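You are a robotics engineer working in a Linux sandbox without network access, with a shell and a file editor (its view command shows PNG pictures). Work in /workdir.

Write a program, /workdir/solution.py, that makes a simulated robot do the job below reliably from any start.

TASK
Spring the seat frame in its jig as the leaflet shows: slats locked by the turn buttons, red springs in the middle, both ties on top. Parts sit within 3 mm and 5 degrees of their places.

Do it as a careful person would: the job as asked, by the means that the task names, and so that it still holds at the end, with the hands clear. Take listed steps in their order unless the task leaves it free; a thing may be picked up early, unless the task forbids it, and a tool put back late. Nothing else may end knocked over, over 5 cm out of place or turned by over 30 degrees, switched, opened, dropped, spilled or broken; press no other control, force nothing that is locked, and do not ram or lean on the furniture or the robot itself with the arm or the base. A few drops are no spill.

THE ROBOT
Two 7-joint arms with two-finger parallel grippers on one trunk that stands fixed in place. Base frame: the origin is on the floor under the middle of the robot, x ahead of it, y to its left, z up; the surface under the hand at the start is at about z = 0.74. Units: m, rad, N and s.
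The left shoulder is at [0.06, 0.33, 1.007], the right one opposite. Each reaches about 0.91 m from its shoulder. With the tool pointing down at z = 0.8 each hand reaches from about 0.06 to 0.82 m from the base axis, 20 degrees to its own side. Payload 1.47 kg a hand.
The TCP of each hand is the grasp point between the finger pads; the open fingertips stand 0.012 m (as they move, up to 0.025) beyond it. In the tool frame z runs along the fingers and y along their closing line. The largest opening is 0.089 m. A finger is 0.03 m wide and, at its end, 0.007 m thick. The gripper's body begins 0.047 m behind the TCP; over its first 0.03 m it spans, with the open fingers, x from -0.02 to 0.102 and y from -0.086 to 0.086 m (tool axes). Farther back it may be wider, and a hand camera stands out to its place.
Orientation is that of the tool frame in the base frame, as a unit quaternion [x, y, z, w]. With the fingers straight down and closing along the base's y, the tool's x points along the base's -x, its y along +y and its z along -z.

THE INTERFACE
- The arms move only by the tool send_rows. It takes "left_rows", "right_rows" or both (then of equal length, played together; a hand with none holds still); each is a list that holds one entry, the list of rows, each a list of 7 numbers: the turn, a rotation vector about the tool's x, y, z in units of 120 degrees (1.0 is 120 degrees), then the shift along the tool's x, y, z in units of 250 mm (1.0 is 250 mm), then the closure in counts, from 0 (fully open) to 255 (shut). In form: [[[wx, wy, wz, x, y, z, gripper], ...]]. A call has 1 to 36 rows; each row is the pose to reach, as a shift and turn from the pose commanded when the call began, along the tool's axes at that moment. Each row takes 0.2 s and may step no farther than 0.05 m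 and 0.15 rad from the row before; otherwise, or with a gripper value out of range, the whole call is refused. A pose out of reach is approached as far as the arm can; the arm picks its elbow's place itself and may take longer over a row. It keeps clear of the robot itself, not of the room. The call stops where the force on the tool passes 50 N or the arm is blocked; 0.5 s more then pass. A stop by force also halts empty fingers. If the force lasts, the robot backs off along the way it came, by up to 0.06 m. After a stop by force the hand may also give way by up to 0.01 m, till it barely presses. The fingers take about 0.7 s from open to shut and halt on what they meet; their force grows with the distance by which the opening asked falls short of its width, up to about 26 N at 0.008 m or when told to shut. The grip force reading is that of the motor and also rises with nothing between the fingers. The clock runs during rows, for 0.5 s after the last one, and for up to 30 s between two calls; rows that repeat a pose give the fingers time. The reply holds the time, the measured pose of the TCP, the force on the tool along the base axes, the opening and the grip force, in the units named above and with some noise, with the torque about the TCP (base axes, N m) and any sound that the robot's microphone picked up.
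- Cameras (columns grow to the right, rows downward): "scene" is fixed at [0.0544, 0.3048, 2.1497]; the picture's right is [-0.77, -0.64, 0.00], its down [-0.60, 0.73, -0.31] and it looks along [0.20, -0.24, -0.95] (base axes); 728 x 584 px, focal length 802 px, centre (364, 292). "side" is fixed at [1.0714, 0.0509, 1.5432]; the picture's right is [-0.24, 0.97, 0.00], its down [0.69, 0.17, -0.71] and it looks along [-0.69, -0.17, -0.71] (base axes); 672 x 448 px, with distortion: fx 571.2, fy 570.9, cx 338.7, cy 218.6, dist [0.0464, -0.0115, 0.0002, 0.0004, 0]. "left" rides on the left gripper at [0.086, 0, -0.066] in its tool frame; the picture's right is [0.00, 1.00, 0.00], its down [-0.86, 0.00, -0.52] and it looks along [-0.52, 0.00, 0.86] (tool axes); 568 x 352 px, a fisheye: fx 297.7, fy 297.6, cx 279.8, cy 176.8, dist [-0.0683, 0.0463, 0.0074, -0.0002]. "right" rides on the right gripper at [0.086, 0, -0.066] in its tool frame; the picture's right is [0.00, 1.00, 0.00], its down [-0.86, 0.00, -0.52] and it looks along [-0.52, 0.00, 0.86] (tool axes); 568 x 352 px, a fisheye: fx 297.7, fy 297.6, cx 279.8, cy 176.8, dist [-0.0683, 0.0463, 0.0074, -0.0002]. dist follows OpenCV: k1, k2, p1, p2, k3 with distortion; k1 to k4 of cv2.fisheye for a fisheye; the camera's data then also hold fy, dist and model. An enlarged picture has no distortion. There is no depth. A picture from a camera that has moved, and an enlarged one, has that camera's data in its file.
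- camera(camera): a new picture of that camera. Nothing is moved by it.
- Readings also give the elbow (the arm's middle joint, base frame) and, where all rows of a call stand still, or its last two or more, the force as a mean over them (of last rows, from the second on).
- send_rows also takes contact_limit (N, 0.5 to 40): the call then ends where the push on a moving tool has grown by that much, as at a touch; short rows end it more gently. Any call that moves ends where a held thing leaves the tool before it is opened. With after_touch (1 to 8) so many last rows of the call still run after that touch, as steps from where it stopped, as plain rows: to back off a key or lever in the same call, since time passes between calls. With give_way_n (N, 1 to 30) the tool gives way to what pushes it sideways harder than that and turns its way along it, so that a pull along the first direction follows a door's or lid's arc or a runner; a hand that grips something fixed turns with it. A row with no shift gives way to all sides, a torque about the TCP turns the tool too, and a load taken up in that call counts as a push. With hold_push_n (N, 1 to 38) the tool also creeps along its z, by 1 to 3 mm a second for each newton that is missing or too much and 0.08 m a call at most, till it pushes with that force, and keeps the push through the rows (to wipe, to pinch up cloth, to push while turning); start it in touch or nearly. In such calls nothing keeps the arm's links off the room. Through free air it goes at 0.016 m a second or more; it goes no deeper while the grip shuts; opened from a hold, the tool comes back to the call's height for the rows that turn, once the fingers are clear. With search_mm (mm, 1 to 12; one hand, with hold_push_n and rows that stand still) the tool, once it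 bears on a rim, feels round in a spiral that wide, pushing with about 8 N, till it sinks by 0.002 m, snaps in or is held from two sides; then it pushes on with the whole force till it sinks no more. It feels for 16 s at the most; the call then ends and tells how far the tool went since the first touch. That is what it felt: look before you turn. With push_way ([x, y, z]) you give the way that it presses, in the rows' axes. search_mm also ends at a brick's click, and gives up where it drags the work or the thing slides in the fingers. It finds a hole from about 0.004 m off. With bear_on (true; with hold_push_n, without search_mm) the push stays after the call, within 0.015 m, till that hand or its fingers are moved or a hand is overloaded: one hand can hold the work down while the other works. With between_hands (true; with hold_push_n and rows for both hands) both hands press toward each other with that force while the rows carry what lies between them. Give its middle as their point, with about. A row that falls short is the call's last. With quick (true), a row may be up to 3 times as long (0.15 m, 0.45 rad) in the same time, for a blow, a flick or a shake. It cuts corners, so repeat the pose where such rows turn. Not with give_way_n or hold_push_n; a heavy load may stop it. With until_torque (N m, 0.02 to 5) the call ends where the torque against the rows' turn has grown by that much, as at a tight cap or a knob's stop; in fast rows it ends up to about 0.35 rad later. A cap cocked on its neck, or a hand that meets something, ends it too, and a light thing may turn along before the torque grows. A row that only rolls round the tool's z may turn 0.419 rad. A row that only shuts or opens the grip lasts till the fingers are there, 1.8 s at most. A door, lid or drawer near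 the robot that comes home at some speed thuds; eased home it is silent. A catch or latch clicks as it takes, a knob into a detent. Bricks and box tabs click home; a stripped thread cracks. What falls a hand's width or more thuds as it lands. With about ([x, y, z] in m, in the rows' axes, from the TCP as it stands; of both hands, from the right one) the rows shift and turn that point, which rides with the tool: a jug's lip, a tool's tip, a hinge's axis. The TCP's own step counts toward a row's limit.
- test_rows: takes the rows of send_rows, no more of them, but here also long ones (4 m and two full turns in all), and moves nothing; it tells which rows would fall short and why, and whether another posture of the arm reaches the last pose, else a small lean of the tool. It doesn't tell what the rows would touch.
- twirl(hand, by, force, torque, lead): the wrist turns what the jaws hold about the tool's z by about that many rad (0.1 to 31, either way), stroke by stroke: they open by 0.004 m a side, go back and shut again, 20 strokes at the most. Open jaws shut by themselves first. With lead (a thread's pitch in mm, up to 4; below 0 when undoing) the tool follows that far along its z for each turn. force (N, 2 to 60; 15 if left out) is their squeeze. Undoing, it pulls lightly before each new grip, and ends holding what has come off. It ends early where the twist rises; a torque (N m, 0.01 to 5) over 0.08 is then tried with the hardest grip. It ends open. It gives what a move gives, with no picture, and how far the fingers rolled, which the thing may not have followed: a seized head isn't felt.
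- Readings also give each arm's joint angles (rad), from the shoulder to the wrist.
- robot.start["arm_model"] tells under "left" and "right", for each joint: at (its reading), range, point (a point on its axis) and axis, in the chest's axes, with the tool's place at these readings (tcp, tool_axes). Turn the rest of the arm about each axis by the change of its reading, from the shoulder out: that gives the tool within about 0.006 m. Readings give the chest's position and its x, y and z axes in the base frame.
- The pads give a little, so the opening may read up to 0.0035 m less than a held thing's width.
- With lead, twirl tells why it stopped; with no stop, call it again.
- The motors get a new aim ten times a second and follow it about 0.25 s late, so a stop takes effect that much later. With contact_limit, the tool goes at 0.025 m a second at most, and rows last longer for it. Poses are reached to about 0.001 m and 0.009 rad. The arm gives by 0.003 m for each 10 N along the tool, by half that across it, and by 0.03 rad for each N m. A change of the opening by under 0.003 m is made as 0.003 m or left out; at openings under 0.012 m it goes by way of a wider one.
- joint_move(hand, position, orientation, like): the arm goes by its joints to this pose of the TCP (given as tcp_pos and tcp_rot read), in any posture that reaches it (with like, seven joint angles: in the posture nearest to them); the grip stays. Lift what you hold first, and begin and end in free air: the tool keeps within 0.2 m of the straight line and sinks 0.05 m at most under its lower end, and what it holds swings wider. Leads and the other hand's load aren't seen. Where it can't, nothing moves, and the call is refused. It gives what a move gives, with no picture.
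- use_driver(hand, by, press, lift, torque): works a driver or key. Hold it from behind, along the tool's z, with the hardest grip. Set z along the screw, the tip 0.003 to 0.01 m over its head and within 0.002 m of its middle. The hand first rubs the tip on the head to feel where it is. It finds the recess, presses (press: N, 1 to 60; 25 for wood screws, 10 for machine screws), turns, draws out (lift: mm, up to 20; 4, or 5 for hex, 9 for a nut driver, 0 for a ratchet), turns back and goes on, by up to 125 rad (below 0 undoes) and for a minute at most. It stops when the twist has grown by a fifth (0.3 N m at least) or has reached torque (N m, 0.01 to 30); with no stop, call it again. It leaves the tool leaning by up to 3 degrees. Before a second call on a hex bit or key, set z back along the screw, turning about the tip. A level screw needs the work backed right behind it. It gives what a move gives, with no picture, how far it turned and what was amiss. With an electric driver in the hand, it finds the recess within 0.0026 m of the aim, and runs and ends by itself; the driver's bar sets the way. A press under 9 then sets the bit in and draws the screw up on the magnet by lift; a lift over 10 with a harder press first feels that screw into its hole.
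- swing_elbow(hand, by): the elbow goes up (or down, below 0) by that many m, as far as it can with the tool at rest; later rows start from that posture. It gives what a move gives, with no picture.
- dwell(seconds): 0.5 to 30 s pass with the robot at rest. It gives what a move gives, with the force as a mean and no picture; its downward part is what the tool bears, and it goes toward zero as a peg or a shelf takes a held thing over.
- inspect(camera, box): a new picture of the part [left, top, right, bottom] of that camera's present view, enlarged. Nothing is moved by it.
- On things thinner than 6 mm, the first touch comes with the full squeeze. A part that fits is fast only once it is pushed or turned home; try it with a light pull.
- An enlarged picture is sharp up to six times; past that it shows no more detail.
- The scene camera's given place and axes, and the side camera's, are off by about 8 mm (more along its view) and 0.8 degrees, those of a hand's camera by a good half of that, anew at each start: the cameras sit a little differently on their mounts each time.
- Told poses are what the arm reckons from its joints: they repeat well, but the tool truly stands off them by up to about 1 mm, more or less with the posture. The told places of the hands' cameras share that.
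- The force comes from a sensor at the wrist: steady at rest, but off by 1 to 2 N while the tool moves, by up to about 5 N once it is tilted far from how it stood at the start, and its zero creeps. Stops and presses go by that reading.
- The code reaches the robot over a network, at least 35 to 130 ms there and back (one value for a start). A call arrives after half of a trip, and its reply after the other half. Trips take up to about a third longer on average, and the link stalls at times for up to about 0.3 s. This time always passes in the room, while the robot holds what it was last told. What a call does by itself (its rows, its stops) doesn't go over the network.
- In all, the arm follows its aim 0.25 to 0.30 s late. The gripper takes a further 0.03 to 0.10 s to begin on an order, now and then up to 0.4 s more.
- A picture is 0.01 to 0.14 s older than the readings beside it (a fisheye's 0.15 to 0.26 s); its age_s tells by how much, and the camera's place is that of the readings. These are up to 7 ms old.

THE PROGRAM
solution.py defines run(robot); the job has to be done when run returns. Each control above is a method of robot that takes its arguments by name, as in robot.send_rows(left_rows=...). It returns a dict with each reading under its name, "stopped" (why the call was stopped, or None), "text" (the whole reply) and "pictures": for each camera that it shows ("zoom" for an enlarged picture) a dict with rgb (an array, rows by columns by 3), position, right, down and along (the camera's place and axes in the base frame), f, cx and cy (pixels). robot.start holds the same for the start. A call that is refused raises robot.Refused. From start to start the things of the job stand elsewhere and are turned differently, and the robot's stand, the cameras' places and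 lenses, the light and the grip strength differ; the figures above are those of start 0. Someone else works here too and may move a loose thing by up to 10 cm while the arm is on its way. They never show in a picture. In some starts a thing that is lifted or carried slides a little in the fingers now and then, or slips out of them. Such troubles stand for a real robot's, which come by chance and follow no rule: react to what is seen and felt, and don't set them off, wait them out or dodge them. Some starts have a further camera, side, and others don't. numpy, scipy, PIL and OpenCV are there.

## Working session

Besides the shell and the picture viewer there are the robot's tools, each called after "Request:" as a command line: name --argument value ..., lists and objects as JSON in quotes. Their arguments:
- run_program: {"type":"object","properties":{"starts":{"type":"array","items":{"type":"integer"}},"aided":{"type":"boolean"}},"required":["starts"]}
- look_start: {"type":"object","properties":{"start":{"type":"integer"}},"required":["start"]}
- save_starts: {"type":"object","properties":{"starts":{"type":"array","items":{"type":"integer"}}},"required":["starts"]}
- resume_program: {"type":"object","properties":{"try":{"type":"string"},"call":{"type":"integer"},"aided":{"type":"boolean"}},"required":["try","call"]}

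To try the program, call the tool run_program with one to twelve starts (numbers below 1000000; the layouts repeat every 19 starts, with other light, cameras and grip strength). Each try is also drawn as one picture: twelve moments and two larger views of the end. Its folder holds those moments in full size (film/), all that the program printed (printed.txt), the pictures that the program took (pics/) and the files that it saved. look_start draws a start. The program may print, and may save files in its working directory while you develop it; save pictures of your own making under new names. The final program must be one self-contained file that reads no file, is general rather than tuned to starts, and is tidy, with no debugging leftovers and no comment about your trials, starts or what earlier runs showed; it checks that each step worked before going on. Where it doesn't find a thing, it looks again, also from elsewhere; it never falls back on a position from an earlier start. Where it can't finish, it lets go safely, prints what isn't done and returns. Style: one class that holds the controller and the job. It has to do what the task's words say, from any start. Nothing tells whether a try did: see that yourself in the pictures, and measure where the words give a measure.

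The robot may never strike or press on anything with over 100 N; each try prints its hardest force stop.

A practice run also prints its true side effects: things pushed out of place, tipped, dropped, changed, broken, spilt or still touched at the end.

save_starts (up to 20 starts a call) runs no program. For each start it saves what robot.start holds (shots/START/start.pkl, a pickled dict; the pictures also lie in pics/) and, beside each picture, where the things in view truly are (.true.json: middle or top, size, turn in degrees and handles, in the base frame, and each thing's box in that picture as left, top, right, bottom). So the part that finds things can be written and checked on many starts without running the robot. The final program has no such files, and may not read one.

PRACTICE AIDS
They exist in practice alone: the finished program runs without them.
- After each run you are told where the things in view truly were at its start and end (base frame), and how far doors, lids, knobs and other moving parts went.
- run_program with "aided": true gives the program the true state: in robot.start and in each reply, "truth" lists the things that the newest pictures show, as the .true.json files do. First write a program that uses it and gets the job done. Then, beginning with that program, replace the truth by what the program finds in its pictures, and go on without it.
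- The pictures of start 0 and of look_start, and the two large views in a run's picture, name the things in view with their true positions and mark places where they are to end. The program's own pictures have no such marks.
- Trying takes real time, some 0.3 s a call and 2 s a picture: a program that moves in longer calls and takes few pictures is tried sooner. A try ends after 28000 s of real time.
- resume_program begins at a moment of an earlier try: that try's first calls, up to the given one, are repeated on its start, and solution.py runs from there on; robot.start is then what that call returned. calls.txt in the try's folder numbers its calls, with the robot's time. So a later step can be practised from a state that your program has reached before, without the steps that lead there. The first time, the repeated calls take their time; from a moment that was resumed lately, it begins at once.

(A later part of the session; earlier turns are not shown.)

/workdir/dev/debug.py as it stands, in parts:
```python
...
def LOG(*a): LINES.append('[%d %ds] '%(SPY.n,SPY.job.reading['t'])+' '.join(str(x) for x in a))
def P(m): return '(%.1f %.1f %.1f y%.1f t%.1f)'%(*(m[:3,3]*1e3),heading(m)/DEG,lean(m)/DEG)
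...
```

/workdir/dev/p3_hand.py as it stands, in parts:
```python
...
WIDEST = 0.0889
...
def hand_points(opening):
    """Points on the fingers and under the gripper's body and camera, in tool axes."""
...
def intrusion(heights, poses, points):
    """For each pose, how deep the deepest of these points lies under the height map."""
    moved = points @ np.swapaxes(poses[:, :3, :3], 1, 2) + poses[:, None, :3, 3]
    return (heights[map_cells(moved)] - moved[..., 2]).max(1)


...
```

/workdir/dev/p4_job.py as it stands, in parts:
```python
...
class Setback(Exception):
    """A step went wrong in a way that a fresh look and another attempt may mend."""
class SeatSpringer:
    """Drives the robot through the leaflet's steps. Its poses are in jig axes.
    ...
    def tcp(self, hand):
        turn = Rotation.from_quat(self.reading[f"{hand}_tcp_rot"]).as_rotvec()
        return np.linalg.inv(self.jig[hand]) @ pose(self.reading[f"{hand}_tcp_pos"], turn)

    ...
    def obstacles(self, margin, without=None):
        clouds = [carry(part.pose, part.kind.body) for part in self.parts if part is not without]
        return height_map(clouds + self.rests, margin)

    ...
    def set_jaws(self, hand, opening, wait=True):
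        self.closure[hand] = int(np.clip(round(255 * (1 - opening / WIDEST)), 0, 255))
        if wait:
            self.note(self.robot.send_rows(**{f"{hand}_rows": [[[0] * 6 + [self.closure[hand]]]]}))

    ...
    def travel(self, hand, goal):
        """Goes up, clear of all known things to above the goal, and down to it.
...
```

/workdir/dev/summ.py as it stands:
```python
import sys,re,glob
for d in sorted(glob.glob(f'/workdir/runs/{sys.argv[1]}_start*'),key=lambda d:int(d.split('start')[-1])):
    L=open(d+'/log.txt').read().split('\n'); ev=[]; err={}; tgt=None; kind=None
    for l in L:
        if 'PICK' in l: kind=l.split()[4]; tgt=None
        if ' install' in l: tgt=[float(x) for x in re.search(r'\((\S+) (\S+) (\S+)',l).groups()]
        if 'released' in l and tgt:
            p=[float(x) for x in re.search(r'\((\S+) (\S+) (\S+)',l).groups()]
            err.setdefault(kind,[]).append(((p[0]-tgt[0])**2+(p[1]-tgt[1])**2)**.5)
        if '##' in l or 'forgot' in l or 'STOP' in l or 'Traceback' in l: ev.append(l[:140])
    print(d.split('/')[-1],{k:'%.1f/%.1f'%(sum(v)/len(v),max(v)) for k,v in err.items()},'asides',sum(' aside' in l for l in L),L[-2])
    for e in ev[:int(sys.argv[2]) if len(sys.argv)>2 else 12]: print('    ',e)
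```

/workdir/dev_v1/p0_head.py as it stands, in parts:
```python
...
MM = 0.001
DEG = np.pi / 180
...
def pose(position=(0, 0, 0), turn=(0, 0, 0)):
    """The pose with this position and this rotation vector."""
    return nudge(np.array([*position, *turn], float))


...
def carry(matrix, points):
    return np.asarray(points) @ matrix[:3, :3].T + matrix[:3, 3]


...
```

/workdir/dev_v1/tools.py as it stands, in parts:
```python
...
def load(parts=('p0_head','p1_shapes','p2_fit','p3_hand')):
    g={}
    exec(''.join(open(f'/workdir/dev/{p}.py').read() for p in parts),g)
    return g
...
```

Request:
run_program --starts '[4,14,0,2,8,10,11,12]'

```text
start 4: the program ran to its end; ended at 737 s after 380 calls; force stops 0; side effects: none; picture: runs/014_start4/film.png
truly, at the start (base frame, m): steel spring slat middle [0.395, 0.135, 0.766], turned 0.0 degrees; steel spring slat middle [0.395, -0.095, 0.766], turned 0.0 degrees; steel spring slat middle [0.56, -0.205, 0.766], turned -90.0 degrees; steel spring slat middle [0.56, -0.285, 0.766], turned -90.0 degrees; blue coil spring middle [0.455, 0.245, 0.789], turned -90.0 degrees; blue coil spring middle [0.497, 0.33, 0.789], turned -50.0 degrees; red coil spring middle [0.415, 0.33, 0.789], turned -10.0 degrees; red coil spring middle [0.528, 0.245, 0.789], turned 30.0 degrees; red coil spring middle [0.601, 0.245, 0.789], turned 70.0 degrees; red coil spring middle [0.661, 0.33, 0.789], turned 110.0 degrees; blue coil spring middle [0.579, 0.33, 0.789], turned 150.0 degrees; blue coil spring middle [0.674, 0.245, 0.789], turned -170.0 degrees; spring tie middle [0.55, 0.416, 0.763], turned 0.0 degrees; spring tie middle [0.55, -0.37, 0.763], turned 0.0 degrees; front right turn button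 middle [0.474, -0.042, 0.791], turned to -0.0 degrees (shut 0.0, open 90.0); front left turn button middle [0.474, 0.082, 0.791], turned to -0.0 degrees (shut 0.0, open 90.0)
truly, at the end (base frame, m): steel spring slat middle [0.566, 0.113, 0.788], turned 90.0 degrees; steel spring slat middle [0.566, 0.051, 0.788], turned 90.0 degrees; steel spring slat middle [0.565, -0.011, 0.788], turned -90.0 degrees; steel spring slat middle [0.566, -0.074, 0.788], turned -90.0 degrees; blue coil spring middle [0.523, -0.073, 0.823], turned -89.0 degrees; blue coil spring middle [0.524, 0.112, 0.823], turned -57.0 degrees; red coil spring middle [0.523, 0.05, 0.823], turned -15.0 degrees; red coil spring middle [0.524, -0.011, 0.823], turned 28.0 degrees; red coil spring middle [0.607, -0.012, 0.823], turned 78.0 degrees; red coil spring middle [0.607, 0.05, 0.823], turned 48.0 degrees; blue coil spring middle [0.608, 0.113, 0.823], turned 150.0 degrees; blue coil spring middle [0.608, -0.073, 0.823], turned -115.0 degrees; spring tie middle [0.523, 0.02, 0.862], turned -90.0 degrees; spring tie middle [0.607, 0.019, 0.862], turned -90.0 degrees
truly, parts that move: front right turn button turns from 0 (shut) to 90 (open) degrees: -0 at the start, -0 to 90 on the way, 90 at the end; front left turn button turns from 0 (shut) to 90 (open) degrees: -0 at the start, -0 to 89.6 on the way, 89.6 at the end; back left turn button turns from 0 (shut) to 90 (open) degrees: 0 at the start, 0 to 90 on the way, 90 at the end; back right turn button turns from 0 (shut) to 90 (open) degrees: 0 at the start, 0 to 89.5 on the way, 89.5 at the end
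[186] Setback: a red spring slipped out of the fingers
[380] The seat frame is sprung.

start 14: the program ran to its end; ended at 769 s after 389 calls; force stops 0; side effects: none; picture: runs/014_start14/film.png
truly, at the start (base frame, m): steel spring slat middle [0.445, 0.085, 0.766], turned 0.0 degrees; steel spring slat middle [0.445, -0.145, 0.766], turned 0.0 degrees; steel spring slat middle [0.61, -0.255, 0.766], turned -90.0 degrees; steel spring slat middle [0.61, -0.335, 0.766], turned -90.0 degrees; blue coil spring middle [0.505, 0.195, 0.789], turned -90.0 degrees; blue coil spring middle [0.547, 0.28, 0.789], turned -50.0 degrees; red coil spring middle [0.465, 0.28, 0.789], turned -10.0 degrees; red coil spring middle [0.578, 0.195, 0.789], turned 30.0 degrees; red coil spring middle [0.651, 0.195, 0.789], turned 70.0 degrees; red coil spring middle [0.711, 0.28, 0.789], turned 110.0 degrees; blue coil spring middle [0.629, 0.28, 0.789], turned 150.0 degrees; blue coil spring middle [0.724, 0.195, 0.789], turned -170.0 degrees; spring tie middle [0.6, 0.366, 0.763], turned 0.0 degrees; spring tie middle [0.581, -0.492, 0.752], turned 0.0 degrees; front right turn button middle [0.524, -0.092, 0.791], turned to 0.0 degrees (shut 0.0, open 90.0); front left turn button middle [0.524, 0.032, 0.791], turned to 0.0 degrees (shut 0.0, open 90.0)
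truly, at the end (base frame, m): steel spring slat middle [0.616, 0.063, 0.788], turned 90.0 degrees; steel spring slat middle [0.616, 0.001, 0.788], turned 89.0 degrees; steel spring slat middle [0.615, -0.061, 0.788], turned -91.0 degrees; steel spring slat middle [0.615, -0.123, 0.788], turned -90.0 degrees; blue coil spring middle [0.657, -0.124, 0.823], turned -149.0 degrees; blue coil spring middle [0.575, 0.064, 0.823], turned -47.0 degrees; red coil spring middle [0.574, 0.002, 0.823], turned -11.0 degrees; red coil spring middle [0.573, -0.061, 0.823], turned 27.0 degrees; red coil spring middle [0.657, -0.062, 0.823], turned 66.0 degrees; red coil spring middle [0.658, 0.0, 0.823], turned 168.0 degrees; blue coil spring middle [0.658, 0.062, 0.823], turned -156.0 degrees; blue coil spring middle [0.573, -0.123, 0.823], turned -112.0 degrees; spring tie middle [0.574, -0.03, 0.862], turned -90.0 degrees; spring tie middle [0.658, -0.03, 0.862], turned -91.0 degrees
truly, parts that move: front right turn button turns from 0 (shut) to 90 (open) degrees: 0 at the start, 0 to 89.9 on the way, 89.9 at the end; front left turn button turns from 0 (shut) to 90 (open) degrees: 0 at the start, 0 to 89.9 on the way, 88.9 at the end; back left turn button turns from 0 (shut) to 90 (open) degrees: 0 at the start, 0 to 90 on the way, 89 at the end; back right turn button turns from 0 (shut) to 90 (open) degrees: 0 at the start, 0 to 89.5 on the way, 89.5 at the end
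[389] The seat frame is sprung.

start 0: the program ran to its end; ended at 688 s after 371 calls; force stops 0; side effects: none; picture: runs/014_start0/film.png
truly, at the start (base frame, m): steel spring slat middle [0.295, 0.035, 0.766], turned 0.0 degrees; steel spring slat middle [0.295, -0.195, 0.766], turned 0.0 degrees; steel spring slat middle [0.46, -0.305, 0.766], turned -90.0 degrees; steel spring slat middle [0.46, -0.385, 0.766], turned -90.0 degrees; blue coil spring middle [0.355, 0.145, 0.789], turned -90.0 degrees; blue coil spring middle [0.397, 0.23, 0.789], turned -50.0 degrees; red coil spring middle [0.315, 0.23, 0.789], turned -10.0 degrees; red coil spring middle [0.428, 0.145, 0.789], turned 30.0 degrees; red coil spring middle [0.501, 0.145, 0.789], turned 70.0 degrees; red coil spring middle [0.561, 0.23, 0.789], turned 110.0 degrees; blue coil spring middle [0.479, 0.23, 0.789], turned 150.0 degrees; blue coil spring middle [0.574, 0.145, 0.789], turned -170.0 degrees; spring tie middle [0.45, 0.316, 0.763], turned 0.0 degrees; spring tie middle [0.407, -0.512, 0.763], turned 161.0 degrees; front right turn button middle [0.374, -0.142, 0.791], turned to 0.0 degrees (shut 0.0, open 90.0); back right turn button middle [0.556, -0.142, 0.791], turned to 0.0 degrees (shut 0.0, open 90.0)
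truly, at the end (base frame, m): steel spring slat middle [0.465, 0.012, 0.788], turned 90.0 degrees; steel spring slat middle [0.465, -0.05, 0.788], turned 90.0 degrees; steel spring slat middle [0.465, -0.112, 0.788], turned -90.0 degrees; steel spring slat middle [0.465, -0.174, 0.788], turned -90.0 degrees; blue coil spring middle [0.423, -0.173, 0.823], turned -144.0 degrees; blue coil spring middle [0.423, 0.012, 0.823], turned -11.0 degrees; red coil spring middle [0.423, -0.05, 0.823], turned -11.0 degrees; red coil spring middle [0.423, -0.112, 0.823], turned 28.0 degrees; red coil spring middle [0.508, -0.112, 0.823], turned 71.0 degrees; red coil spring middle [0.507, -0.05, 0.823], turned 167.0 degrees; blue coil spring middle [0.506, 0.012, 0.823], turned 153.0 degrees; blue coil spring middle [0.507, -0.174, 0.823], turned 139.0 degrees; spring tie middle [0.507, -0.081, 0.862], turned -90.0 degrees; spring tie middle [0.423, -0.081, 0.862], turned 90.0 degrees; yellow air stapler magazine slide middle [0.314, 0.818, 0.762], slid to 0.0 (shut 0.0, open 0.11); yellow air stapler trigger middle [0.364, 0.864, 0.762], turned to -0.0 degrees (shut 0.0, open 14.0)
truly, parts that move: front right turn button turns from 0 (shut) to 90 (open) degrees: 0 at the start, 0 to 90 on the way, 90 at the end; back right turn button turns from 0 (shut) to 90 (open) degrees: 0 at the start, 0 to 90 on the way, 90 at the end; yellow air stapler magazine slide slides from 0 (shut) to 110 (open) mm: 0 at the start, 0 to 0 on the way, 0 at the end; yellow air stapler trigger turns from 0 (shut) to 14 (open) degrees: -0 at the start, -0 to -0 on the way, -0 at the end; front left turn button turns from 0 (shut) to 90 (open) degrees: 0 at the start, 0 to 89.5 on the way, 89.5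 at the end; back left turn button turns from 0 (shut) to 90 (open) degrees: 0 at the start, 0 to 89.8 on the way, 89.8 at the end
[302] Setback: a blue spring is not where it was expected
[371] The seat frame is sprung.

start 2: the program ran to its end; ended at 677 s after 356 calls; force stops 0; side effects: none; picture: runs/014_start2/film.png
truly, at the start (base frame, m): steel spring slat middle [0.345, 0.085, 0.766], turned 0.0 degrees; steel spring slat middle [0.345, -0.145, 0.766], turned 0.0 degrees; steel spring slat middle [0.51, -0.255, 0.766], turned -90.0 degrees; steel spring slat middle [0.51, -0.335, 0.766], turned -90.0 degrees; blue coil spring middle [0.405, 0.195, 0.789], turned -90.0 degrees; blue coil spring middle [0.447, 0.28, 0.789], turned -50.0 degrees; red coil spring middle [0.365, 0.28, 0.789], turned -10.0 degrees; red coil spring middle [0.478, 0.195, 0.789], turned 30.0 degrees; red coil spring middle [0.551, 0.195, 0.789], turned 70.0 degrees; red coil spring middle [0.611, 0.28, 0.789], turned 110.0 degrees; blue coil spring middle [0.529, 0.28, 0.789], turned 150.0 degrees; blue coil spring middle [0.624, 0.195, 0.789], turned -170.0 degrees; spring tie middle [0.5, 0.366, 0.763], turned 0.0 degrees; spring tie middle [0.525, -0.45, 0.763], turned -17.0 degrees; front right turn button middle [0.424, -0.092, 0.791], turned to 0.0 degrees (shut 0.0, open 90.0); front left turn button middle [0.424, 0.032, 0.791], turned to 0.0 degrees (shut 0.0, open 90.0)
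truly, at the end (base frame, m): steel spring slat middle [0.515, 0.063, 0.788], turned -90.0 degrees; steel spring slat middle [0.515, 0.001, 0.788], turned 90.0 degrees; steel spring slat middle [0.516, -0.061, 0.788], turned -90.0 degrees; steel spring slat middle [0.515, -0.122, 0.788], turned -90.0 degrees; blue coil spring middle [0.473, -0.122, 0.823], turned -88.0 degrees; blue coil spring middle [0.473, 0.064, 0.823], turned -18.0 degrees; red coil spring middle [0.473, 0.002, 0.823], turned -15.0 degrees; red coil spring middle [0.473, -0.061, 0.823], turned 27.0 degrees; red coil spring middle [0.556, -0.06, 0.823], turned 64.0 degrees; red coil spring middle [0.557, 0.001, 0.823], turned 67.0 degrees; blue coil spring middle [0.557, 0.063, 0.823], turned 145.0 degrees; blue coil spring middle [0.558, -0.122, 0.823], turned -112.0 degrees; spring tie middle [0.474, -0.03, 0.862], turned -90.0 degrees; spring tie middle [0.557, -0.03, 0.862], turned -90.0 degrees; yellow air stapler magazine slide middle [0.365, 0.868, 0.762], slid to 0.0 (shut 0.0, open 0.11)
truly, parts that move: front right turn button turns from 0 (shut) to 90 (open) degrees: 0 at the start, 0 to 89.7 on the way, 89.7 at the end; front left turn button turns from 0 (shut) to 90 (open) degrees: 0 at the start, 0 to 89.6 on the way, 89.6 at the end; yellow air stapler magazine slide slides from 0 (shut) to 110 (open) mm: 0 at the start, 0 to 0 on the way, 0 at the end; back left turn button turns from 0 (shut) to 90 (open) degrees: 0 at the start, 0 to 89.6 on the way, 89.6 at the end; back right turn button turns from 0 (shut) to 90 (open) degrees: 0 at the start, 0 to 90 on the way, 90 at the end
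[356] The seat frame is sprung.

start 8: the program ran to its end; ended at 654 s after 353 calls; force stops 0; side effects: none; picture: runs/014_start8/film.png
truly, at the start (base frame, m): steel spring slat middle [0.345, 0.135, 0.766], turned 0.0 degrees; steel spring slat middle [0.345, -0.095, 0.766], turned 0.0 degrees; steel spring slat middle [0.51, -0.205, 0.766], turned -90.0 degrees; steel spring slat middle [0.51, -0.285, 0.766], turned -90.0 degrees; blue coil spring middle [0.405, 0.245, 0.789], turned -90.0 degrees; blue coil spring middle [0.447, 0.33, 0.789], turned -50.0 degrees; red coil spring middle [0.365, 0.33, 0.789], turned -10.0 degrees; red coil spring middle [0.478, 0.245, 0.789], turned 30.0 degrees; red coil spring middle [0.551, 0.245, 0.789], turned 70.0 degrees; red coil spring middle [0.611, 0.33, 0.789], turned 110.0 degrees; blue coil spring middle [0.53, 0.343, 0.789], turned -172.0 degrees; blue coil spring middle [0.624, 0.245, 0.789], turned -170.0 degrees; spring tie middle [0.5, 0.416, 0.763], turned 0.0 degrees; spring tie middle [0.5, -0.37, 0.763], turned 0.0 degrees; front right turn button middle [0.424, -0.042, 0.791], turned to -0.0 degrees (shut 0.0, open 90.0); front left turn button middle [0.424, 0.082, 0.791], turned to -0.0 degrees (shut 0.0, open 90.0)
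truly, at the end (base frame, m): steel spring slat middle [0.515, 0.112, 0.788], turned 90.0 degrees; steel spring slat middle [0.516, 0.05, 0.788], turned 90.0 degrees; steel spring slat middle [0.516, -0.012, 0.788], turned -90.0 degrees; steel spring slat middle [0.515, -0.074, 0.788], turned -90.0 degrees; blue coil spring middle [0.473, -0.074, 0.823], turned -96.0 degrees; blue coil spring middle [0.474, 0.112, 0.823], turned -59.0 degrees; red coil spring middle [0.474, 0.051, 0.823], turned -1.0 degrees; red coil spring middle [0.474, -0.011, 0.823], turned 27.0 degrees; red coil spring middle [0.557, -0.012, 0.823], turned 72.0 degrees; red coil spring middle [0.557, 0.049, 0.823], turned 168.0 degrees; blue coil spring middle [0.558, 0.111, 0.823], turned -168.0 degrees; blue coil spring middle [0.557, -0.074, 0.823], turned 139.0 degrees; spring tie middle [0.557, 0.02, 0.862], turned 90.0 degrees; spring tie middle [0.473, 0.02, 0.862], turned 90.0 degrees
truly, parts that move: front right turn button turns from 0 (shut) to 90 (open) degrees: -0 at the start, -0 to 90 on the way, 90 at the end; front left turn button turns from 0 (shut) to 90 (open) degrees: -0 at the start, -0 to 90 on the way, 90 at the end; back right turn button turns from 0 (shut) to 90 (open) degrees: -0 at the start, -0 to 89.7 on the way, 89.7 at the end; back left turn button turns from 0 (shut) to 90 (open) degrees: 0 at the start, 0 to 89.8 on the way, 89.8 at the end
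[353] The seat frame is sprung.

start 10: the program ran to its end; ended at 710 s after 367 calls; force stops 0; side effects: none; picture: runs/014_start10/film.png
truly, at the start (base frame, m): steel spring slat middle [0.395, 0.185, 0.766], turned 0.0 degrees; steel spring slat middle [0.395, -0.045, 0.766], turned 0.0 degrees; steel spring slat middle [0.56, -0.155, 0.766], turned -90.0 degrees; steel spring slat middle [0.56, -0.235, 0.766], turned -90.0 degrees; blue coil spring middle [0.455, 0.295, 0.789], turned -90.0 degrees; blue coil spring middle [0.497, 0.38, 0.789], turned -50.0 degrees; red coil spring middle [0.415, 0.38, 0.789], turned -10.0 degrees; red coil spring middle [0.528, 0.295, 0.789], turned 30.0 degrees; red coil spring middle [0.601, 0.295, 0.789], turned 70.0 degrees; red coil spring middle [0.661, 0.38, 0.789], turned 110.0 degrees; blue coil spring middle [0.579, 0.38, 0.789], turned 150.0 degrees; blue coil spring middle [0.674, 0.295, 0.789], turned -170.0 degrees; spring tie middle [0.55, 0.466, 0.763], turned 0.0 degrees; spring tie middle [0.55, -0.32, 0.763], turned 0.0 degrees; front right turn button middle [0.474, 0.008, 0.791], turned to -0.0 degrees (shut 0.0, open 90.0); front left turn button middle [0.474, 0.132, 0.791], turned to -0.0 degrees (shut 0.0, open 90.0)
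truly, at the end (base frame, m): steel spring slat middle [0.565, 0.162, 0.788], turned 90.0 degrees; steel spring slat middle [0.564, 0.1, 0.788], turned -90.0 degrees; steel spring slat middle [0.565, 0.038, 0.788], turned -90.0 degrees; steel spring slat middle [0.565, -0.023, 0.788], turned -90.0 degrees; blue coil spring middle [0.523, -0.024, 0.823], turned -58.0 degrees; blue coil spring middle [0.523, 0.163, 0.823], turned -70.0 degrees; red coil spring middle [0.522, 0.1, 0.823], turned -15.0 degrees; red coil spring middle [0.522, 0.038, 0.823], turned 27.0 degrees; red coil spring middle [0.607, 0.038, 0.823], turned 71.0 degrees; red coil spring middle [0.607, 0.101, 0.823], turned 55.0 degrees; blue coil spring middle [0.607, 0.162, 0.823], turned 142.0 degrees; blue coil spring middle [0.606, -0.024, 0.823], turned -110.0 degrees; spring tie middle [0.523, 0.069, 0.862], turned 90.0 degrees; spring tie middle [0.606, 0.07, 0.862], turned 90.0 degrees
truly, parts that move: front right turn button turns from 0 (shut) to 90 (open) degrees: -0 at the start, -0 to 90 on the way, 90 at the end; front left turn button turns from 0 (shut) to 90 (open) degrees: -0 at the start, -0 to 90 on the way, 90 at the end; back left turn button turns from 0 (shut) to 90 (open) degrees: -0 at the start, -0 to 90 on the way, 90 at the end; back right turn button turns from 0 (shut) to 90 (open) degrees: 0 at the start, 0 to 89.4 on the way, 89.4 at the end
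[367] The seat frame is sprung.

start 11: the program ran to its end; ended at 705 s after 375 calls; force stops 0; side effects: none; picture: runs/014_start11/film.png
truly, at the start (base frame, m): steel spring slat middle [0.395, 0.035, 0.766], turned 0.0 degrees; steel spring slat middle [0.395, -0.195, 0.766], turned 0.0 degrees; steel spring slat middle [0.56, -0.305, 0.766], turned -90.0 degrees; steel spring slat middle [0.56, -0.385, 0.766], turned -90.0 degrees; blue coil spring middle [0.455, 0.145, 0.789], turned -90.0 degrees; blue coil spring middle [0.497, 0.23, 0.789], turned -50.0 degrees; red coil spring middle [0.415, 0.23, 0.789], turned -10.0 degrees; red coil spring middle [0.528, 0.145, 0.789], turned 30.0 degrees; red coil spring middle [0.601, 0.145, 0.789], turned 70.0 degrees; red coil spring middle [0.661, 0.23, 0.789], turned 110.0 degrees; blue coil spring middle [0.579, 0.23, 0.789], turned 150.0 degrees; blue coil spring middle [0.674, 0.145, 0.789], turned -170.0 degrees; spring tie middle [0.55, 0.316, 0.763], turned 0.0 degrees; spring tie middle [0.52, -0.475, 0.763], turned 173.0 degrees; front right turn button middle [0.474, -0.142, 0.791], turned to 0.0 degrees (shut 0.0, open 90.0); front left turn button middle [0.474, -0.018, 0.791], turned to 0.0 degrees (shut 0.0, open 90.0)
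truly, at the end (base frame, m): steel spring slat middle [0.565, 0.012, 0.788], turned 90.0 degrees; steel spring slat middle [0.565, -0.05, 0.788], turned 90.0 degrees; steel spring slat middle [0.565, -0.111, 0.788], turned -90.0 degrees; steel spring slat middle [0.565, -0.174, 0.788], turned -90.0 degrees; blue coil spring middle [0.607, -0.174, 0.823], turned -150.0 degrees; blue coil spring middle [0.523, 0.012, 0.823], turned -48.0 degrees; red coil spring middle [0.523, -0.049, 0.823], turned -1.0 degrees; red coil spring middle [0.606, -0.111, 0.823], turned 18.0 degrees; red coil spring middle [0.523, -0.112, 0.823], turned 66.0 degrees; red coil spring middle [0.607, -0.051, 0.823], turned 167.0 degrees; blue coil spring middle [0.608, 0.011, 0.823], turned -156.0 degrees; blue coil spring middle [0.522, -0.174, 0.823], turned -111.0 degrees; spring tie middle [0.607, -0.081, 0.862], turned -90.0 degrees; spring tie middle [0.522, -0.08, 0.862], turned 90.0 degrees; yellow air stapler magazine slide middle [0.414, 0.818, 0.762], slid to 0.0 (shut 0.0, open 0.11)
truly, parts that move: front right turn button turns from 0 (shut) to 90 (open) degrees: 0 at the start, 0 to 90 on the way, 90 at the end; front left turn button turns from 0 (shut) to 90 (open) degrees: 0 at the start, 0 to 89.8 on the way, 89.8 at the end; yellow air stapler magazine slide slides from 0 (shut) to 110 (open) mm: 0 at the start, 0 to 0 on the way, 0 at the end; back left turn button turns from 0 (shut) to 90 (open) degrees: 0 at the start, 0 to 89.1 on the way, 89.1 at the end; back right turn button turns from 0 (shut) to 90 (open) degrees: 0 at the start, 0 to 89.4 on the way, 89.4 at the end
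[186] Setback: a red spring is not where it was expected
[375] The seat frame is sprung.

start 12: the program ran to its end; ended at 718 s after 371 calls; force stops 0; side effects: none; picture: runs/014_start12/film.png
truly, at the start (base frame, m): steel spring slat middle [0.395, 0.085, 0.766], turned 0.0 degrees; steel spring slat middle [0.395, -0.145, 0.766], turned 0.0 degrees; steel spring slat middle [0.56, -0.255, 0.766], turned -90.0 degrees; steel spring slat middle [0.56, -0.335, 0.766], turned -90.0 degrees; blue coil spring middle [0.455, 0.195, 0.789], turned -90.0 degrees; blue coil spring middle [0.497, 0.28, 0.789], turned -50.0 degrees; red coil spring middle [0.415, 0.28, 0.789], turned -10.0 degrees; red coil spring middle [0.528, 0.195, 0.789], turned 30.0 degrees; red coil spring middle [0.601, 0.195, 0.789], turned 70.0 degrees; red coil spring middle [0.661, 0.28, 0.789], turned 110.0 degrees; blue coil spring middle [0.579, 0.28, 0.789], turned 150.0 degrees; blue coil spring middle [0.674, 0.195, 0.789], turned -170.0 degrees; spring tie middle [0.55, 0.366, 0.763], turned 0.0 degrees; spring tie middle [0.55, -0.42, 0.763], turned 0.0 degrees; front right turn button middle [0.474, -0.092, 0.791], turned to -0.0 degrees (shut 0.0, open 90.0); front left turn button middle [0.474, 0.032, 0.791], turned to -0.0 degrees (shut 0.0, open 90.0)
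truly, at the end (base frame, m): steel spring slat middle [0.566, 0.065, 0.788], turned -90.0 degrees; steel spring slat middle [0.566, 0.003, 0.788], turned -90.0 degrees; steel spring slat middle [0.566, -0.06, 0.788], turned -90.0 degrees; steel spring slat middle [0.566, -0.122, 0.788], turned -90.0 degrees; blue coil spring middle [0.608, -0.121, 0.823], turned -148.0 degrees; blue coil spring middle [0.524, 0.064, 0.823], turned -46.0 degrees; red coil spring middle [0.524, 0.002, 0.823], turned -15.0 degrees; red coil spring middle [0.524, -0.059, 0.823], turned 26.0 degrees; red coil spring middle [0.608, -0.06, 0.823], turned 71.0 degrees; red coil spring middle [0.608, 0.003, 0.823], turned 54.0 degrees; blue coil spring middle [0.607, 0.065, 0.823], turned 155.0 degrees; blue coil spring middle [0.524, -0.121, 0.823], turned -112.0 degrees; spring tie middle [0.608, -0.028, 0.862], turned 90.0 degrees; spring tie middle [0.525, -0.028, 0.862], turned 90.0 degrees
truly, parts that move: front right turn button turns from 0 (shut) to 90 (open) degrees: -0 at the start, -0 to 89.6 on the way, 89.6 at the end; front left turn button turns from 0 (shut) to 90 (open) degrees: -0 at the start, -0 to 89.6 on the way, 89.6 at the end; back left turn button turns from 0 (shut) to 90 (open) degrees: 0 at the start, 0 to 89.5 on the way, 89.5 at the end; back right turn button turns from 0 (shut) to 90 (open) degrees: 0 at the start, 0 to 90 on the way, 90 at the end
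[371] The seat frame is sprung.
```

```bash
cd /workdir; python3 dev/summ.py 014; grep -B4 -A14 "slipped" runs/014_start4/log.txt | cut -c1-220
```

```text
014_start0 {'slat': '0.3/0.5', 'red': '0.5/1.0', 'blue': '0.9/1.4', 'tie': '0.6/0.8'} asides 0 [371 687s] cpu 39
     [302 565s] ## Setback: a blue spring is not where it was expected | 0.04 0.04 seen 1.00
     [371 687s] ## The seat frame is sprung. | 0.95 0.95 seen 0.76
014_start2 {'slat': '0.4/0.7', 'red': '0.6/0.7', 'blue': '0.4/0.6', 'tie': '0.8/0.9'} asides 0 [356 676s] cpu 37
     [356 676s] ## The seat frame is sprung. | 0.92 0.91 seen 0.74
014_start4 {'slat': '0.6/0.8', 'red': '0.7/0.9', 'blue': '0.6/0.9', 'tie': '0.4/0.4'} asides 0 [380 736s] cpu 36
     [186 373s] STOP stopped in row 6 (left hand): the held thing left the tool; the commanded pose is now the measured one
     [186 375s] ## Setback: a red spring slipped out of the fingers | 0.73 0.73 seen 1.00
     [380 736s] ## The seat frame is sprung. | 0.97 0.97 seen 0.73
014_start8 {'slat': '0.5/0.6', 'red': '0.8/1.0', 'blue': '0.5/0.6', 'tie': '0.4/0.5'} asides 0 [353 653s] cpu 36
     [353 653s] ## The seat frame is sprung. | 0.87 0.86 seen 0.79
014_start10 {'slat': '0.5/0.7', 'red': '0.7/0.9', 'blue': '0.5/0.9', 'tie': '0.5/0.7'} asides 0 [367 709s] cpu 48
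     [367 709s] ## The seat frame is sprung. | 0.97 0.96 seen 0.73
014_start11 {'slat': '0.3/0.5', 'red': '0.4/0.7', 'blue': '0.8/1.1', 'tie': '0.4/0.7'} asides 0 [375 704s] cpu 38
     [186 363s] ## Setback: a red spring is not where it was expected | 0.08 0.06 seen 1.00
     [375 704s] ## The seat frame is sprung. | 0.93 0.93 seen 0.77
014_start12 {'slat': '0.6/0.7', 'red': '0.4/0.8', 'blue': '0.5/0.8', 'tie': '1.0/1.2'} asides 0 [371 717s] cpu 44
     [371 717s] ## The seat frame is sprung. | 0.89 0.89 seen 0.74
014_start14 {'slat': '0.4/0.7', 'red': '0.6/0.9', 'blue': '0.7/1.0', 'tie': '0.5/0.8'} asides 1 [389 768s] cpu 48
     [389 768s] ## The seat frame is sprung. | 0.93 0.92 seen 0.75
[184 372s]   approach False [-0.0 -0.4 0.5 3.3 -3.1 0.9] F [-0.1, 0.4, -0.6] j7 0.508 str 0.553
[185 373s]   gripped w 0.0513 held [-0.2 0.0 42.2]
[185 373s]  install (42.0 -31.0 40.5 y0.0 t0.0)
[186 373s] STOP stopped in row 6 (left hand): the held thing left the tool; the commanded pose is now the measured one
[186 375s] ## Setback: a red spring slipped out of the fingers | 0.73 0.73 seen 1.00
[192 381s] survey red spring missing [0, 0, 0, 0] buttons [90, 90, 90, 90] tie(-15.1 -390.4 -30.7 y0.1 t1.2); tie(-15.5 395.6 -30.0 y0.1 t1.6); blu(109.4 225.3 5.9 y-171.5 t0.3); blu(14.7 310.8 4.5 y147.2 t0.2); blu(-67.
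[192 381s] PICK left red spring (36.4 194.4 5.7 y77.5 t0.2)
[195 389s]   locate (35.7 193.8 7.0 y78.2 t0.3) moved [-0.7 0.6 1.3 -7.5 -2.9 12.3] 0.72 0.72 seen 1.00
[197 396s]   approach False [0.2 -0.3 0.1 -3.5 1.3 -2.9] F [0.2, 0.1, -0.3] j7 0.504 str 0.560
[198 398s]   gripped w 0.0513 held [-0.0 0.0 42.1]
[198 398s]  install (42.0 -31.0 40.5 y0.0 t0.0)
[201 404s]   load True moved [0.2 -0.1 -0.3 2.9 -1.0 51.8] 0.80 0.78 seen 0.91
[201 404s]   frame [-0.2 -0.4 -0.1 0.1 -0.1 -1.0]
[202 406s]   settle [0.1 -0.0 0.2 0.8 1.6 0.0]
[203 409s]   approach False [0.2 -0.3 1.4 0.8 -2.4 0.0] F [1.1, -0.3, 1.8] j7 0.848 str 0.655
[208 415s]   frame [-0.2 -0.6 -0.1 0.0 -0.1 -1.5]
[208 415s]   locate (41.5 -32.0 40.4 y82.5 t0.3) moved [-0.3 -0.2 0.5 -5.8 3.4 -7.6] 0.74 0.72 seen 1.00
[208 415s]   released (41.7 -31.4 40.5 y82.5 t0.3)
[208 415s] PICK left red spring (-36.8 225.3 6.4 y29.8 t0.3)
```

```bash
cd /workdir; cat > dev/drop.py <<'E'
# ---- development scenario: parts are let fall on their way
_install=SeatSpringer.install; DROPS={'red spring':2,'blue spring':2,'slat':0,'tie':0}; DR=[None]; SEEN=[]
def install(s,place):
    if DR[0] is None: DR[0]=np.random.default_rng(int(abs(s.robot.start['left_tcp_pos'][0])*1e4+s.robot.start['pictures']['scene']['f']*10))
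    R=DR[0]; k=s.load.part.kind; h=s.load.hand
    SEEN.append(k.name)
    if DROPS[k.name]>0 and SEEN.count(k.name)%2==1:
        DROPS[k.name]-=1
        t=s.tcp(h); f=R.choice([0,0.2,0.5,0.9]); goal=t.copy(); goal[:2,3]+=f*(place[:2,3]-t[:2,3]); 
        hm=s.obstacles(8*MM); pts=np.r_[hand_points(0.06),carry(s.load.held,k.body[::3])]
        tilt=R.uniform(35,50)*DEG if k.round else R.uniform(0,15)*DEG
        goal=goal@pose(turn=(0,tilt,0))
        goal[2,3]+=intrusion(hm,goal[None],pts)[0]+R.uniform(0.02,0.04)
        s.travel(h,goal); LOG('DROP',k.name,P(s.tcp(h)@s.load.held)); s.load=None; s.set_jaws(h,WIDEST)
        raise Setback('dropped on purpose')
    return _install(s,place)
SeatSpringer.install=install
E
cat > build.sh <<'E'
#!/bin/sh
cd /workdir
cat dev/p0_head.py dev/p1_shapes.py dev/p2_fit.py dev/p3_hand.py dev/p4_job.py > solution.py
[ "$1" = final ] || cat dev/debug.py >> solution.py
[ "$1" = drop ] && cat dev/drop.py >> solution.py
python3 -c "import solution"
E
./build.sh drop; cp -r dev dev_v2
```

```text
(no output)
```

Request:
run_program --starts '[13,15,17]'

```text
start 13: the program ran to its end; ended at 1274 s after 670 calls; force stops 1, the hardest at 50 N; side effects: none; picture: runs/015_start13/film.png
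truly, at the start (base frame, m): steel spring slat middle [0.395, 0.085, 0.766], turned 0.0 degrees; steel spring slat middle [0.395, -0.145, 0.766], turned 0.0 degrees; steel spring slat middle [0.56, -0.255, 0.766], turned -90.0 degrees; steel spring slat middle [0.56, -0.335, 0.766], turned -90.0 degrees; blue coil spring middle [0.455, 0.195, 0.789], turned -90.0 degrees; blue coil spring middle [0.497, 0.28, 0.789], turned -50.0 degrees; red coil spring middle [0.415, 0.28, 0.789], turned -10.0 degrees; red coil spring middle [0.528, 0.195, 0.789], turned 30.0 degrees; red coil spring middle [0.601, 0.195, 0.789], turned 70.0 degrees; red coil spring middle [0.661, 0.28, 0.789], turned 110.0 degrees; blue coil spring middle [0.579, 0.28, 0.789], turned 150.0 degrees; blue coil spring middle [0.674, 0.195, 0.789], turned -170.0 degrees; spring tie middle [0.55, 0.366, 0.763], turned 0.0 degrees; spring tie middle [0.55, -0.42, 0.763], turned 0.0 degrees; front right turn button middle [0.474, -0.092, 0.791], turned to -0.0 degrees (shut 0.0, open 90.0); front left turn button middle [0.474, 0.032, 0.791], turned to -0.0 degrees (shut 0.0, open 90.0)
truly, at the end (base frame, m): steel spring slat middle [0.566, 0.065, 0.788], turned 90.0 degrees; steel spring slat middle [0.566, 0.002, 0.788], turned 90.0 degrees; steel spring slat middle [0.566, -0.06, 0.788], turned -90.0 degrees; steel spring slat middle [0.566, -0.121, 0.788], turned -90.0 degrees; blue coil spring middle [0.609, -0.121, 0.823], turned -150.0 degrees; blue coil spring middle [0.524, 0.065, 0.823], turned -49.0 degrees; red coil spring middle [0.524, 0.002, 0.823], turned -8.0 degrees; red coil spring middle [0.524, -0.06, 0.823], turned 97.0 degrees; red coil spring middle [0.608, -0.06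, 0.823], turned -101.0 degrees; red coil spring middle [0.607, 0.002, 0.823], turned 118.0 degrees; blue coil spring middle [0.523, -0.122, 0.823], turned 57.0 degrees; blue coil spring middle [0.608, 0.065, 0.823], turned 20.0 degrees; spring tie middle [0.524, -0.029, 0.862], turned -90.0 degrees; spring tie middle [0.607, -0.028, 0.862], turned 90.0 degrees
truly, parts that move: front right turn button turns from 0 (shut) to 90 (open) degrees: -0 at the start, -0 to 89.7 on the way, 89.7 at the end; front left turn button turns from 0 (shut) to 90 (open) degrees: -0 at the start, -0 to 90 on the way, 90 at the end; back left turn button turns from 0 (shut) to 90 (open) degrees: -0 at the start, -0 to 89.5 on the way, 89.5 at the end; back right turn button turns from 0 (shut) to 90 (open) degrees: 0 at the start, 0 to 90 on the way, 90 at the end
[178] Setback: dropped on purpose
[229] Setback: dropped on purpose
[243] Setback: the fingers did not get hold of a red spring
[244] Setback: the left arm fell short
[258] Setback: the fingers did not get hold of a red spring
[268] Setback: stopped in row 3 (left hand): the force on the tool passed its limit at 50 N (the readings are from a
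[402] Setback: dropped on purpose
[456] Setback: dropped on purpose
[490] Setback: the fingers did not get hold of a blue spring
[504] Setback: the fingers did not get hold of a blue spring
[518] Setback: the fingers did not get hold of a blue spring
[532] Setback: the fingers did not get hold of a blue spring
[546] Setback: the fingers did not get hold of a blue spring
[560] Setback: the fingers did not get hold of a blue spring
[670] The seat frame is sprung.

start 15: the program ran to its end; ended at 568 s after 312 calls; force stops 0; side effects: ss spring on the floor; picture: runs/015_start15/film.png
truly, at the start (base frame, m): steel spring slat middle [0.395, 0.035, 0.766], turned 0.0 degrees; steel spring slat middle [0.395, -0.195, 0.766], turned 0.0 degrees; steel spring slat middle [0.56, -0.305, 0.766], turned -90.0 degrees; steel spring slat middle [0.56, -0.385, 0.766], turned -90.0 degrees; blue coil spring middle [0.455, 0.145, 0.789], turned -90.0 degrees; blue coil spring middle [0.497, 0.23, 0.789], turned -50.0 degrees; red coil spring middle [0.415, 0.23, 0.789], turned -10.0 degrees; red coil spring middle [0.528, 0.145, 0.789], turned 30.0 degrees; red coil spring middle [0.601, 0.145, 0.789], turned 70.0 degrees; red coil spring middle [0.661, 0.23, 0.789], turned 110.0 degrees; blue coil spring middle [0.579, 0.23, 0.789], turned 150.0 degrees; blue coil spring middle [0.674, 0.145, 0.789], turned -170.0 degrees; spring tie middle [0.55, 0.316, 0.763], turned 0.0 degrees; spring tie middle [0.55, -0.47, 0.763], turned 0.0 degrees; front right turn button middle [0.474, -0.142, 0.791], turned to -0.0 degrees (shut 0.0, open 90.0); front left turn button middle [0.474, -0.018, 0.791], turned to -0.0 degrees (shut 0.0, open 90.0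)
truly, at the end (base frame, m): steel spring slat middle [0.565, 0.013, 0.788], turned 90.0 degrees; steel spring slat middle [0.566, -0.049, 0.788], turned 90.0 degrees; steel spring slat middle [0.565, -0.111, 0.788], turned -90.0 degrees; steel spring slat middle [0.565, -0.173, 0.788], turned -90.0 degrees; blue coil spring middle [0.455, 0.145, 0.789], turned -90.0 degrees; blue coil spring middle [0.497, 0.23, 0.789], turned -50.0 degrees; red coil spring middle [0.415, 0.23, 0.789], turned -10.0 degrees; red coil spring middle [0.366, -0.047, 0.025], turned 152.0 degrees; red coil spring middle [0.608, -0.111, 0.823], turned 63.0 degrees; red coil spring middle [0.661, 0.23, 0.789], turned 110.0 degrees; blue coil spring middle [0.579, 0.23, 0.789], turned 150.0 degrees; blue coil spring middle [0.674, 0.145, 0.789], turned -170.0 degrees; spring tie middle [0.55, 0.316, 0.763], turned 0.0 degrees; spring tie middle [0.55, -0.47, 0.763], turned 0.0 degrees; yellow air stapler magazine slide middle [0.415, 0.818, 0.762], slid to 0.0 (shut 0.0, open 0.11)
truly, parts that move: front right turn button turns from 0 (shut) to 90 (open) degrees: -0 at the start, -0 to 90 on the way, 90 at the end; front left turn button turns from 0 (shut) to 90 (open) degrees: -0 at the start, -0 to 90 on the way, 90 at the end; yellow air stapler magazine slide slides from 0 (shut) to 110 (open) mm: 0 at the start, 0 to 0 on the way, 0 at the end; back right turn button turns from 0 (shut) to 90 (open) degrees: -0 at the start, -0 to 90 on the way, 90 at the end; back left turn button turns from 0 (shut) to 90 (open) degrees: 0 at the start, 0 to 90 on the way, 90 at the end
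[183] Setback: dropped on purpose
[215] Setback: dropped on purpose
[224] Setback: a red spring is not where it was expected
[240] Setback: a red spring is not where it was expected
[249] Setback: a red spring is not where it was expected
[258] Setback: a red spring is not where it was expected
[267] Setback: a red spring is not where it was expected
[276] Setback: a red spring is not where it was expected
[292] Setback: a red spring is not where it was expected
[301] Setback: a red spring is not where it was expected
[310] Setback: a red spring is not where it was expected
[312] Not done: 3 x red spring, 4 x blue spring, 2 x tie

start 17: the program ran to its end; ended at 548 s after 319 calls; force stops 0; side effects: none; picture: runs/015_start17/film.png
truly, at the start (base frame, m): steel spring slat middle [0.345, 0.135, 0.766], turned 0.0 degrees; steel spring slat middle [0.345, -0.095, 0.766], turned 0.0 degrees; steel spring slat middle [0.51, -0.205, 0.766], turned -90.0 degrees; steel spring slat middle [0.51, -0.285, 0.766], turned -90.0 degrees; blue coil spring middle [0.405, 0.245, 0.789], turned -90.0 degrees; blue coil spring middle [0.447, 0.33, 0.789], turned -50.0 degrees; red coil spring middle [0.365, 0.33, 0.789], turned -10.0 degrees; red coil spring middle [0.478, 0.245, 0.789], turned 30.0 degrees; red coil spring middle [0.551, 0.245, 0.789], turned 70.0 degrees; red coil spring middle [0.611, 0.33, 0.789], turned 110.0 degrees; blue coil spring middle [0.529, 0.33, 0.789], turned 150.0 degrees; blue coil spring middle [0.624, 0.245, 0.789], turned -170.0 degrees; spring tie middle [0.5, 0.416, 0.763], turned 0.0 degrees; spring tie middle [0.5, -0.37, 0.763], turned 0.0 degrees; front right turn button middle [0.424, -0.042,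 0.791], turned to -0.0 degrees (shut 0.0, open 90.0); front left turn button middle [0.424, 0.082, 0.791], turned to -0.0 degrees (shut 0.0, open 90.0)
truly, at the end (base frame, m): steel spring slat middle [0.515, 0.113, 0.788], turned 90.0 degrees; steel spring slat middle [0.515, 0.051, 0.788], turned 90.0 degrees; steel spring slat middle [0.515, -0.012, 0.788], turned -90.0 degrees; steel spring slat middle [0.515, -0.074, 0.788], turned -90.0 degrees; blue coil spring middle [0.405, 0.245, 0.789], turned -90.0 degrees; blue coil spring middle [0.447, 0.33, 0.789], turned -50.0 degrees; red coil spring middle [0.365, 0.33, 0.789], turned -10.0 degrees; red coil spring middle [0.475, 0.246, 0.789], turned 29.0 degrees; red coil spring middle [0.56, 0.23, 0.777], turned -34.0 degrees; red coil spring middle [0.62, 0.331, 0.789], turned 108.0 degrees; blue coil spring middle [0.529, 0.33, 0.789], turned 150.0 degrees; blue coil spring middle [0.623, 0.221, 0.789], turned -171.0 degrees; spring tie middle [0.5, 0.416, 0.763], turned 0.0 degrees; spring tie middle [0.5, -0.37, 0.763], turned 0.0 degrees
truly, parts that move: front right turn button turns from 0 (shut) to 90 (open) degrees: -0 at the start, -0 to 89.7 on the way, 89.7 at the end; front left turn button turns from 0 (shut) to 90 (open) degrees: -0 at the start, -0 to 89.7 on the way, 89.7 at the end; back left turn button turns from 0 (shut) to 90 (open) degrees: -0 at the start, -0 to 90 on the way, 90 at the end; back right turn button turns from 0 (shut) to 90 (open) degrees: 0 at the start, 0 to 89.7 on the way, 89.7 at the end
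[187] Setback: dropped on purpose
[201] Setback: the fingers did not get hold of a red spring
[215] Setback: the fingers did not get hold of a red spring
[229] Setback: the fingers did not get hold of a red spring
[243] Setback: the fingers did not get hold of a red spring
[257] Setback: the fingers did not get hold of a red spring
[271] Setback: the fingers did not get hold of a red spring
[286] Setback: the fingers did not get hold of a red spring
[301] Setback: the fingers did not get hold of a red spring
[316] Setback: the fingers did not get hold of a red spring
[319] Not done: 4 x red spring, 4 x blue spring, 2 x tie
```

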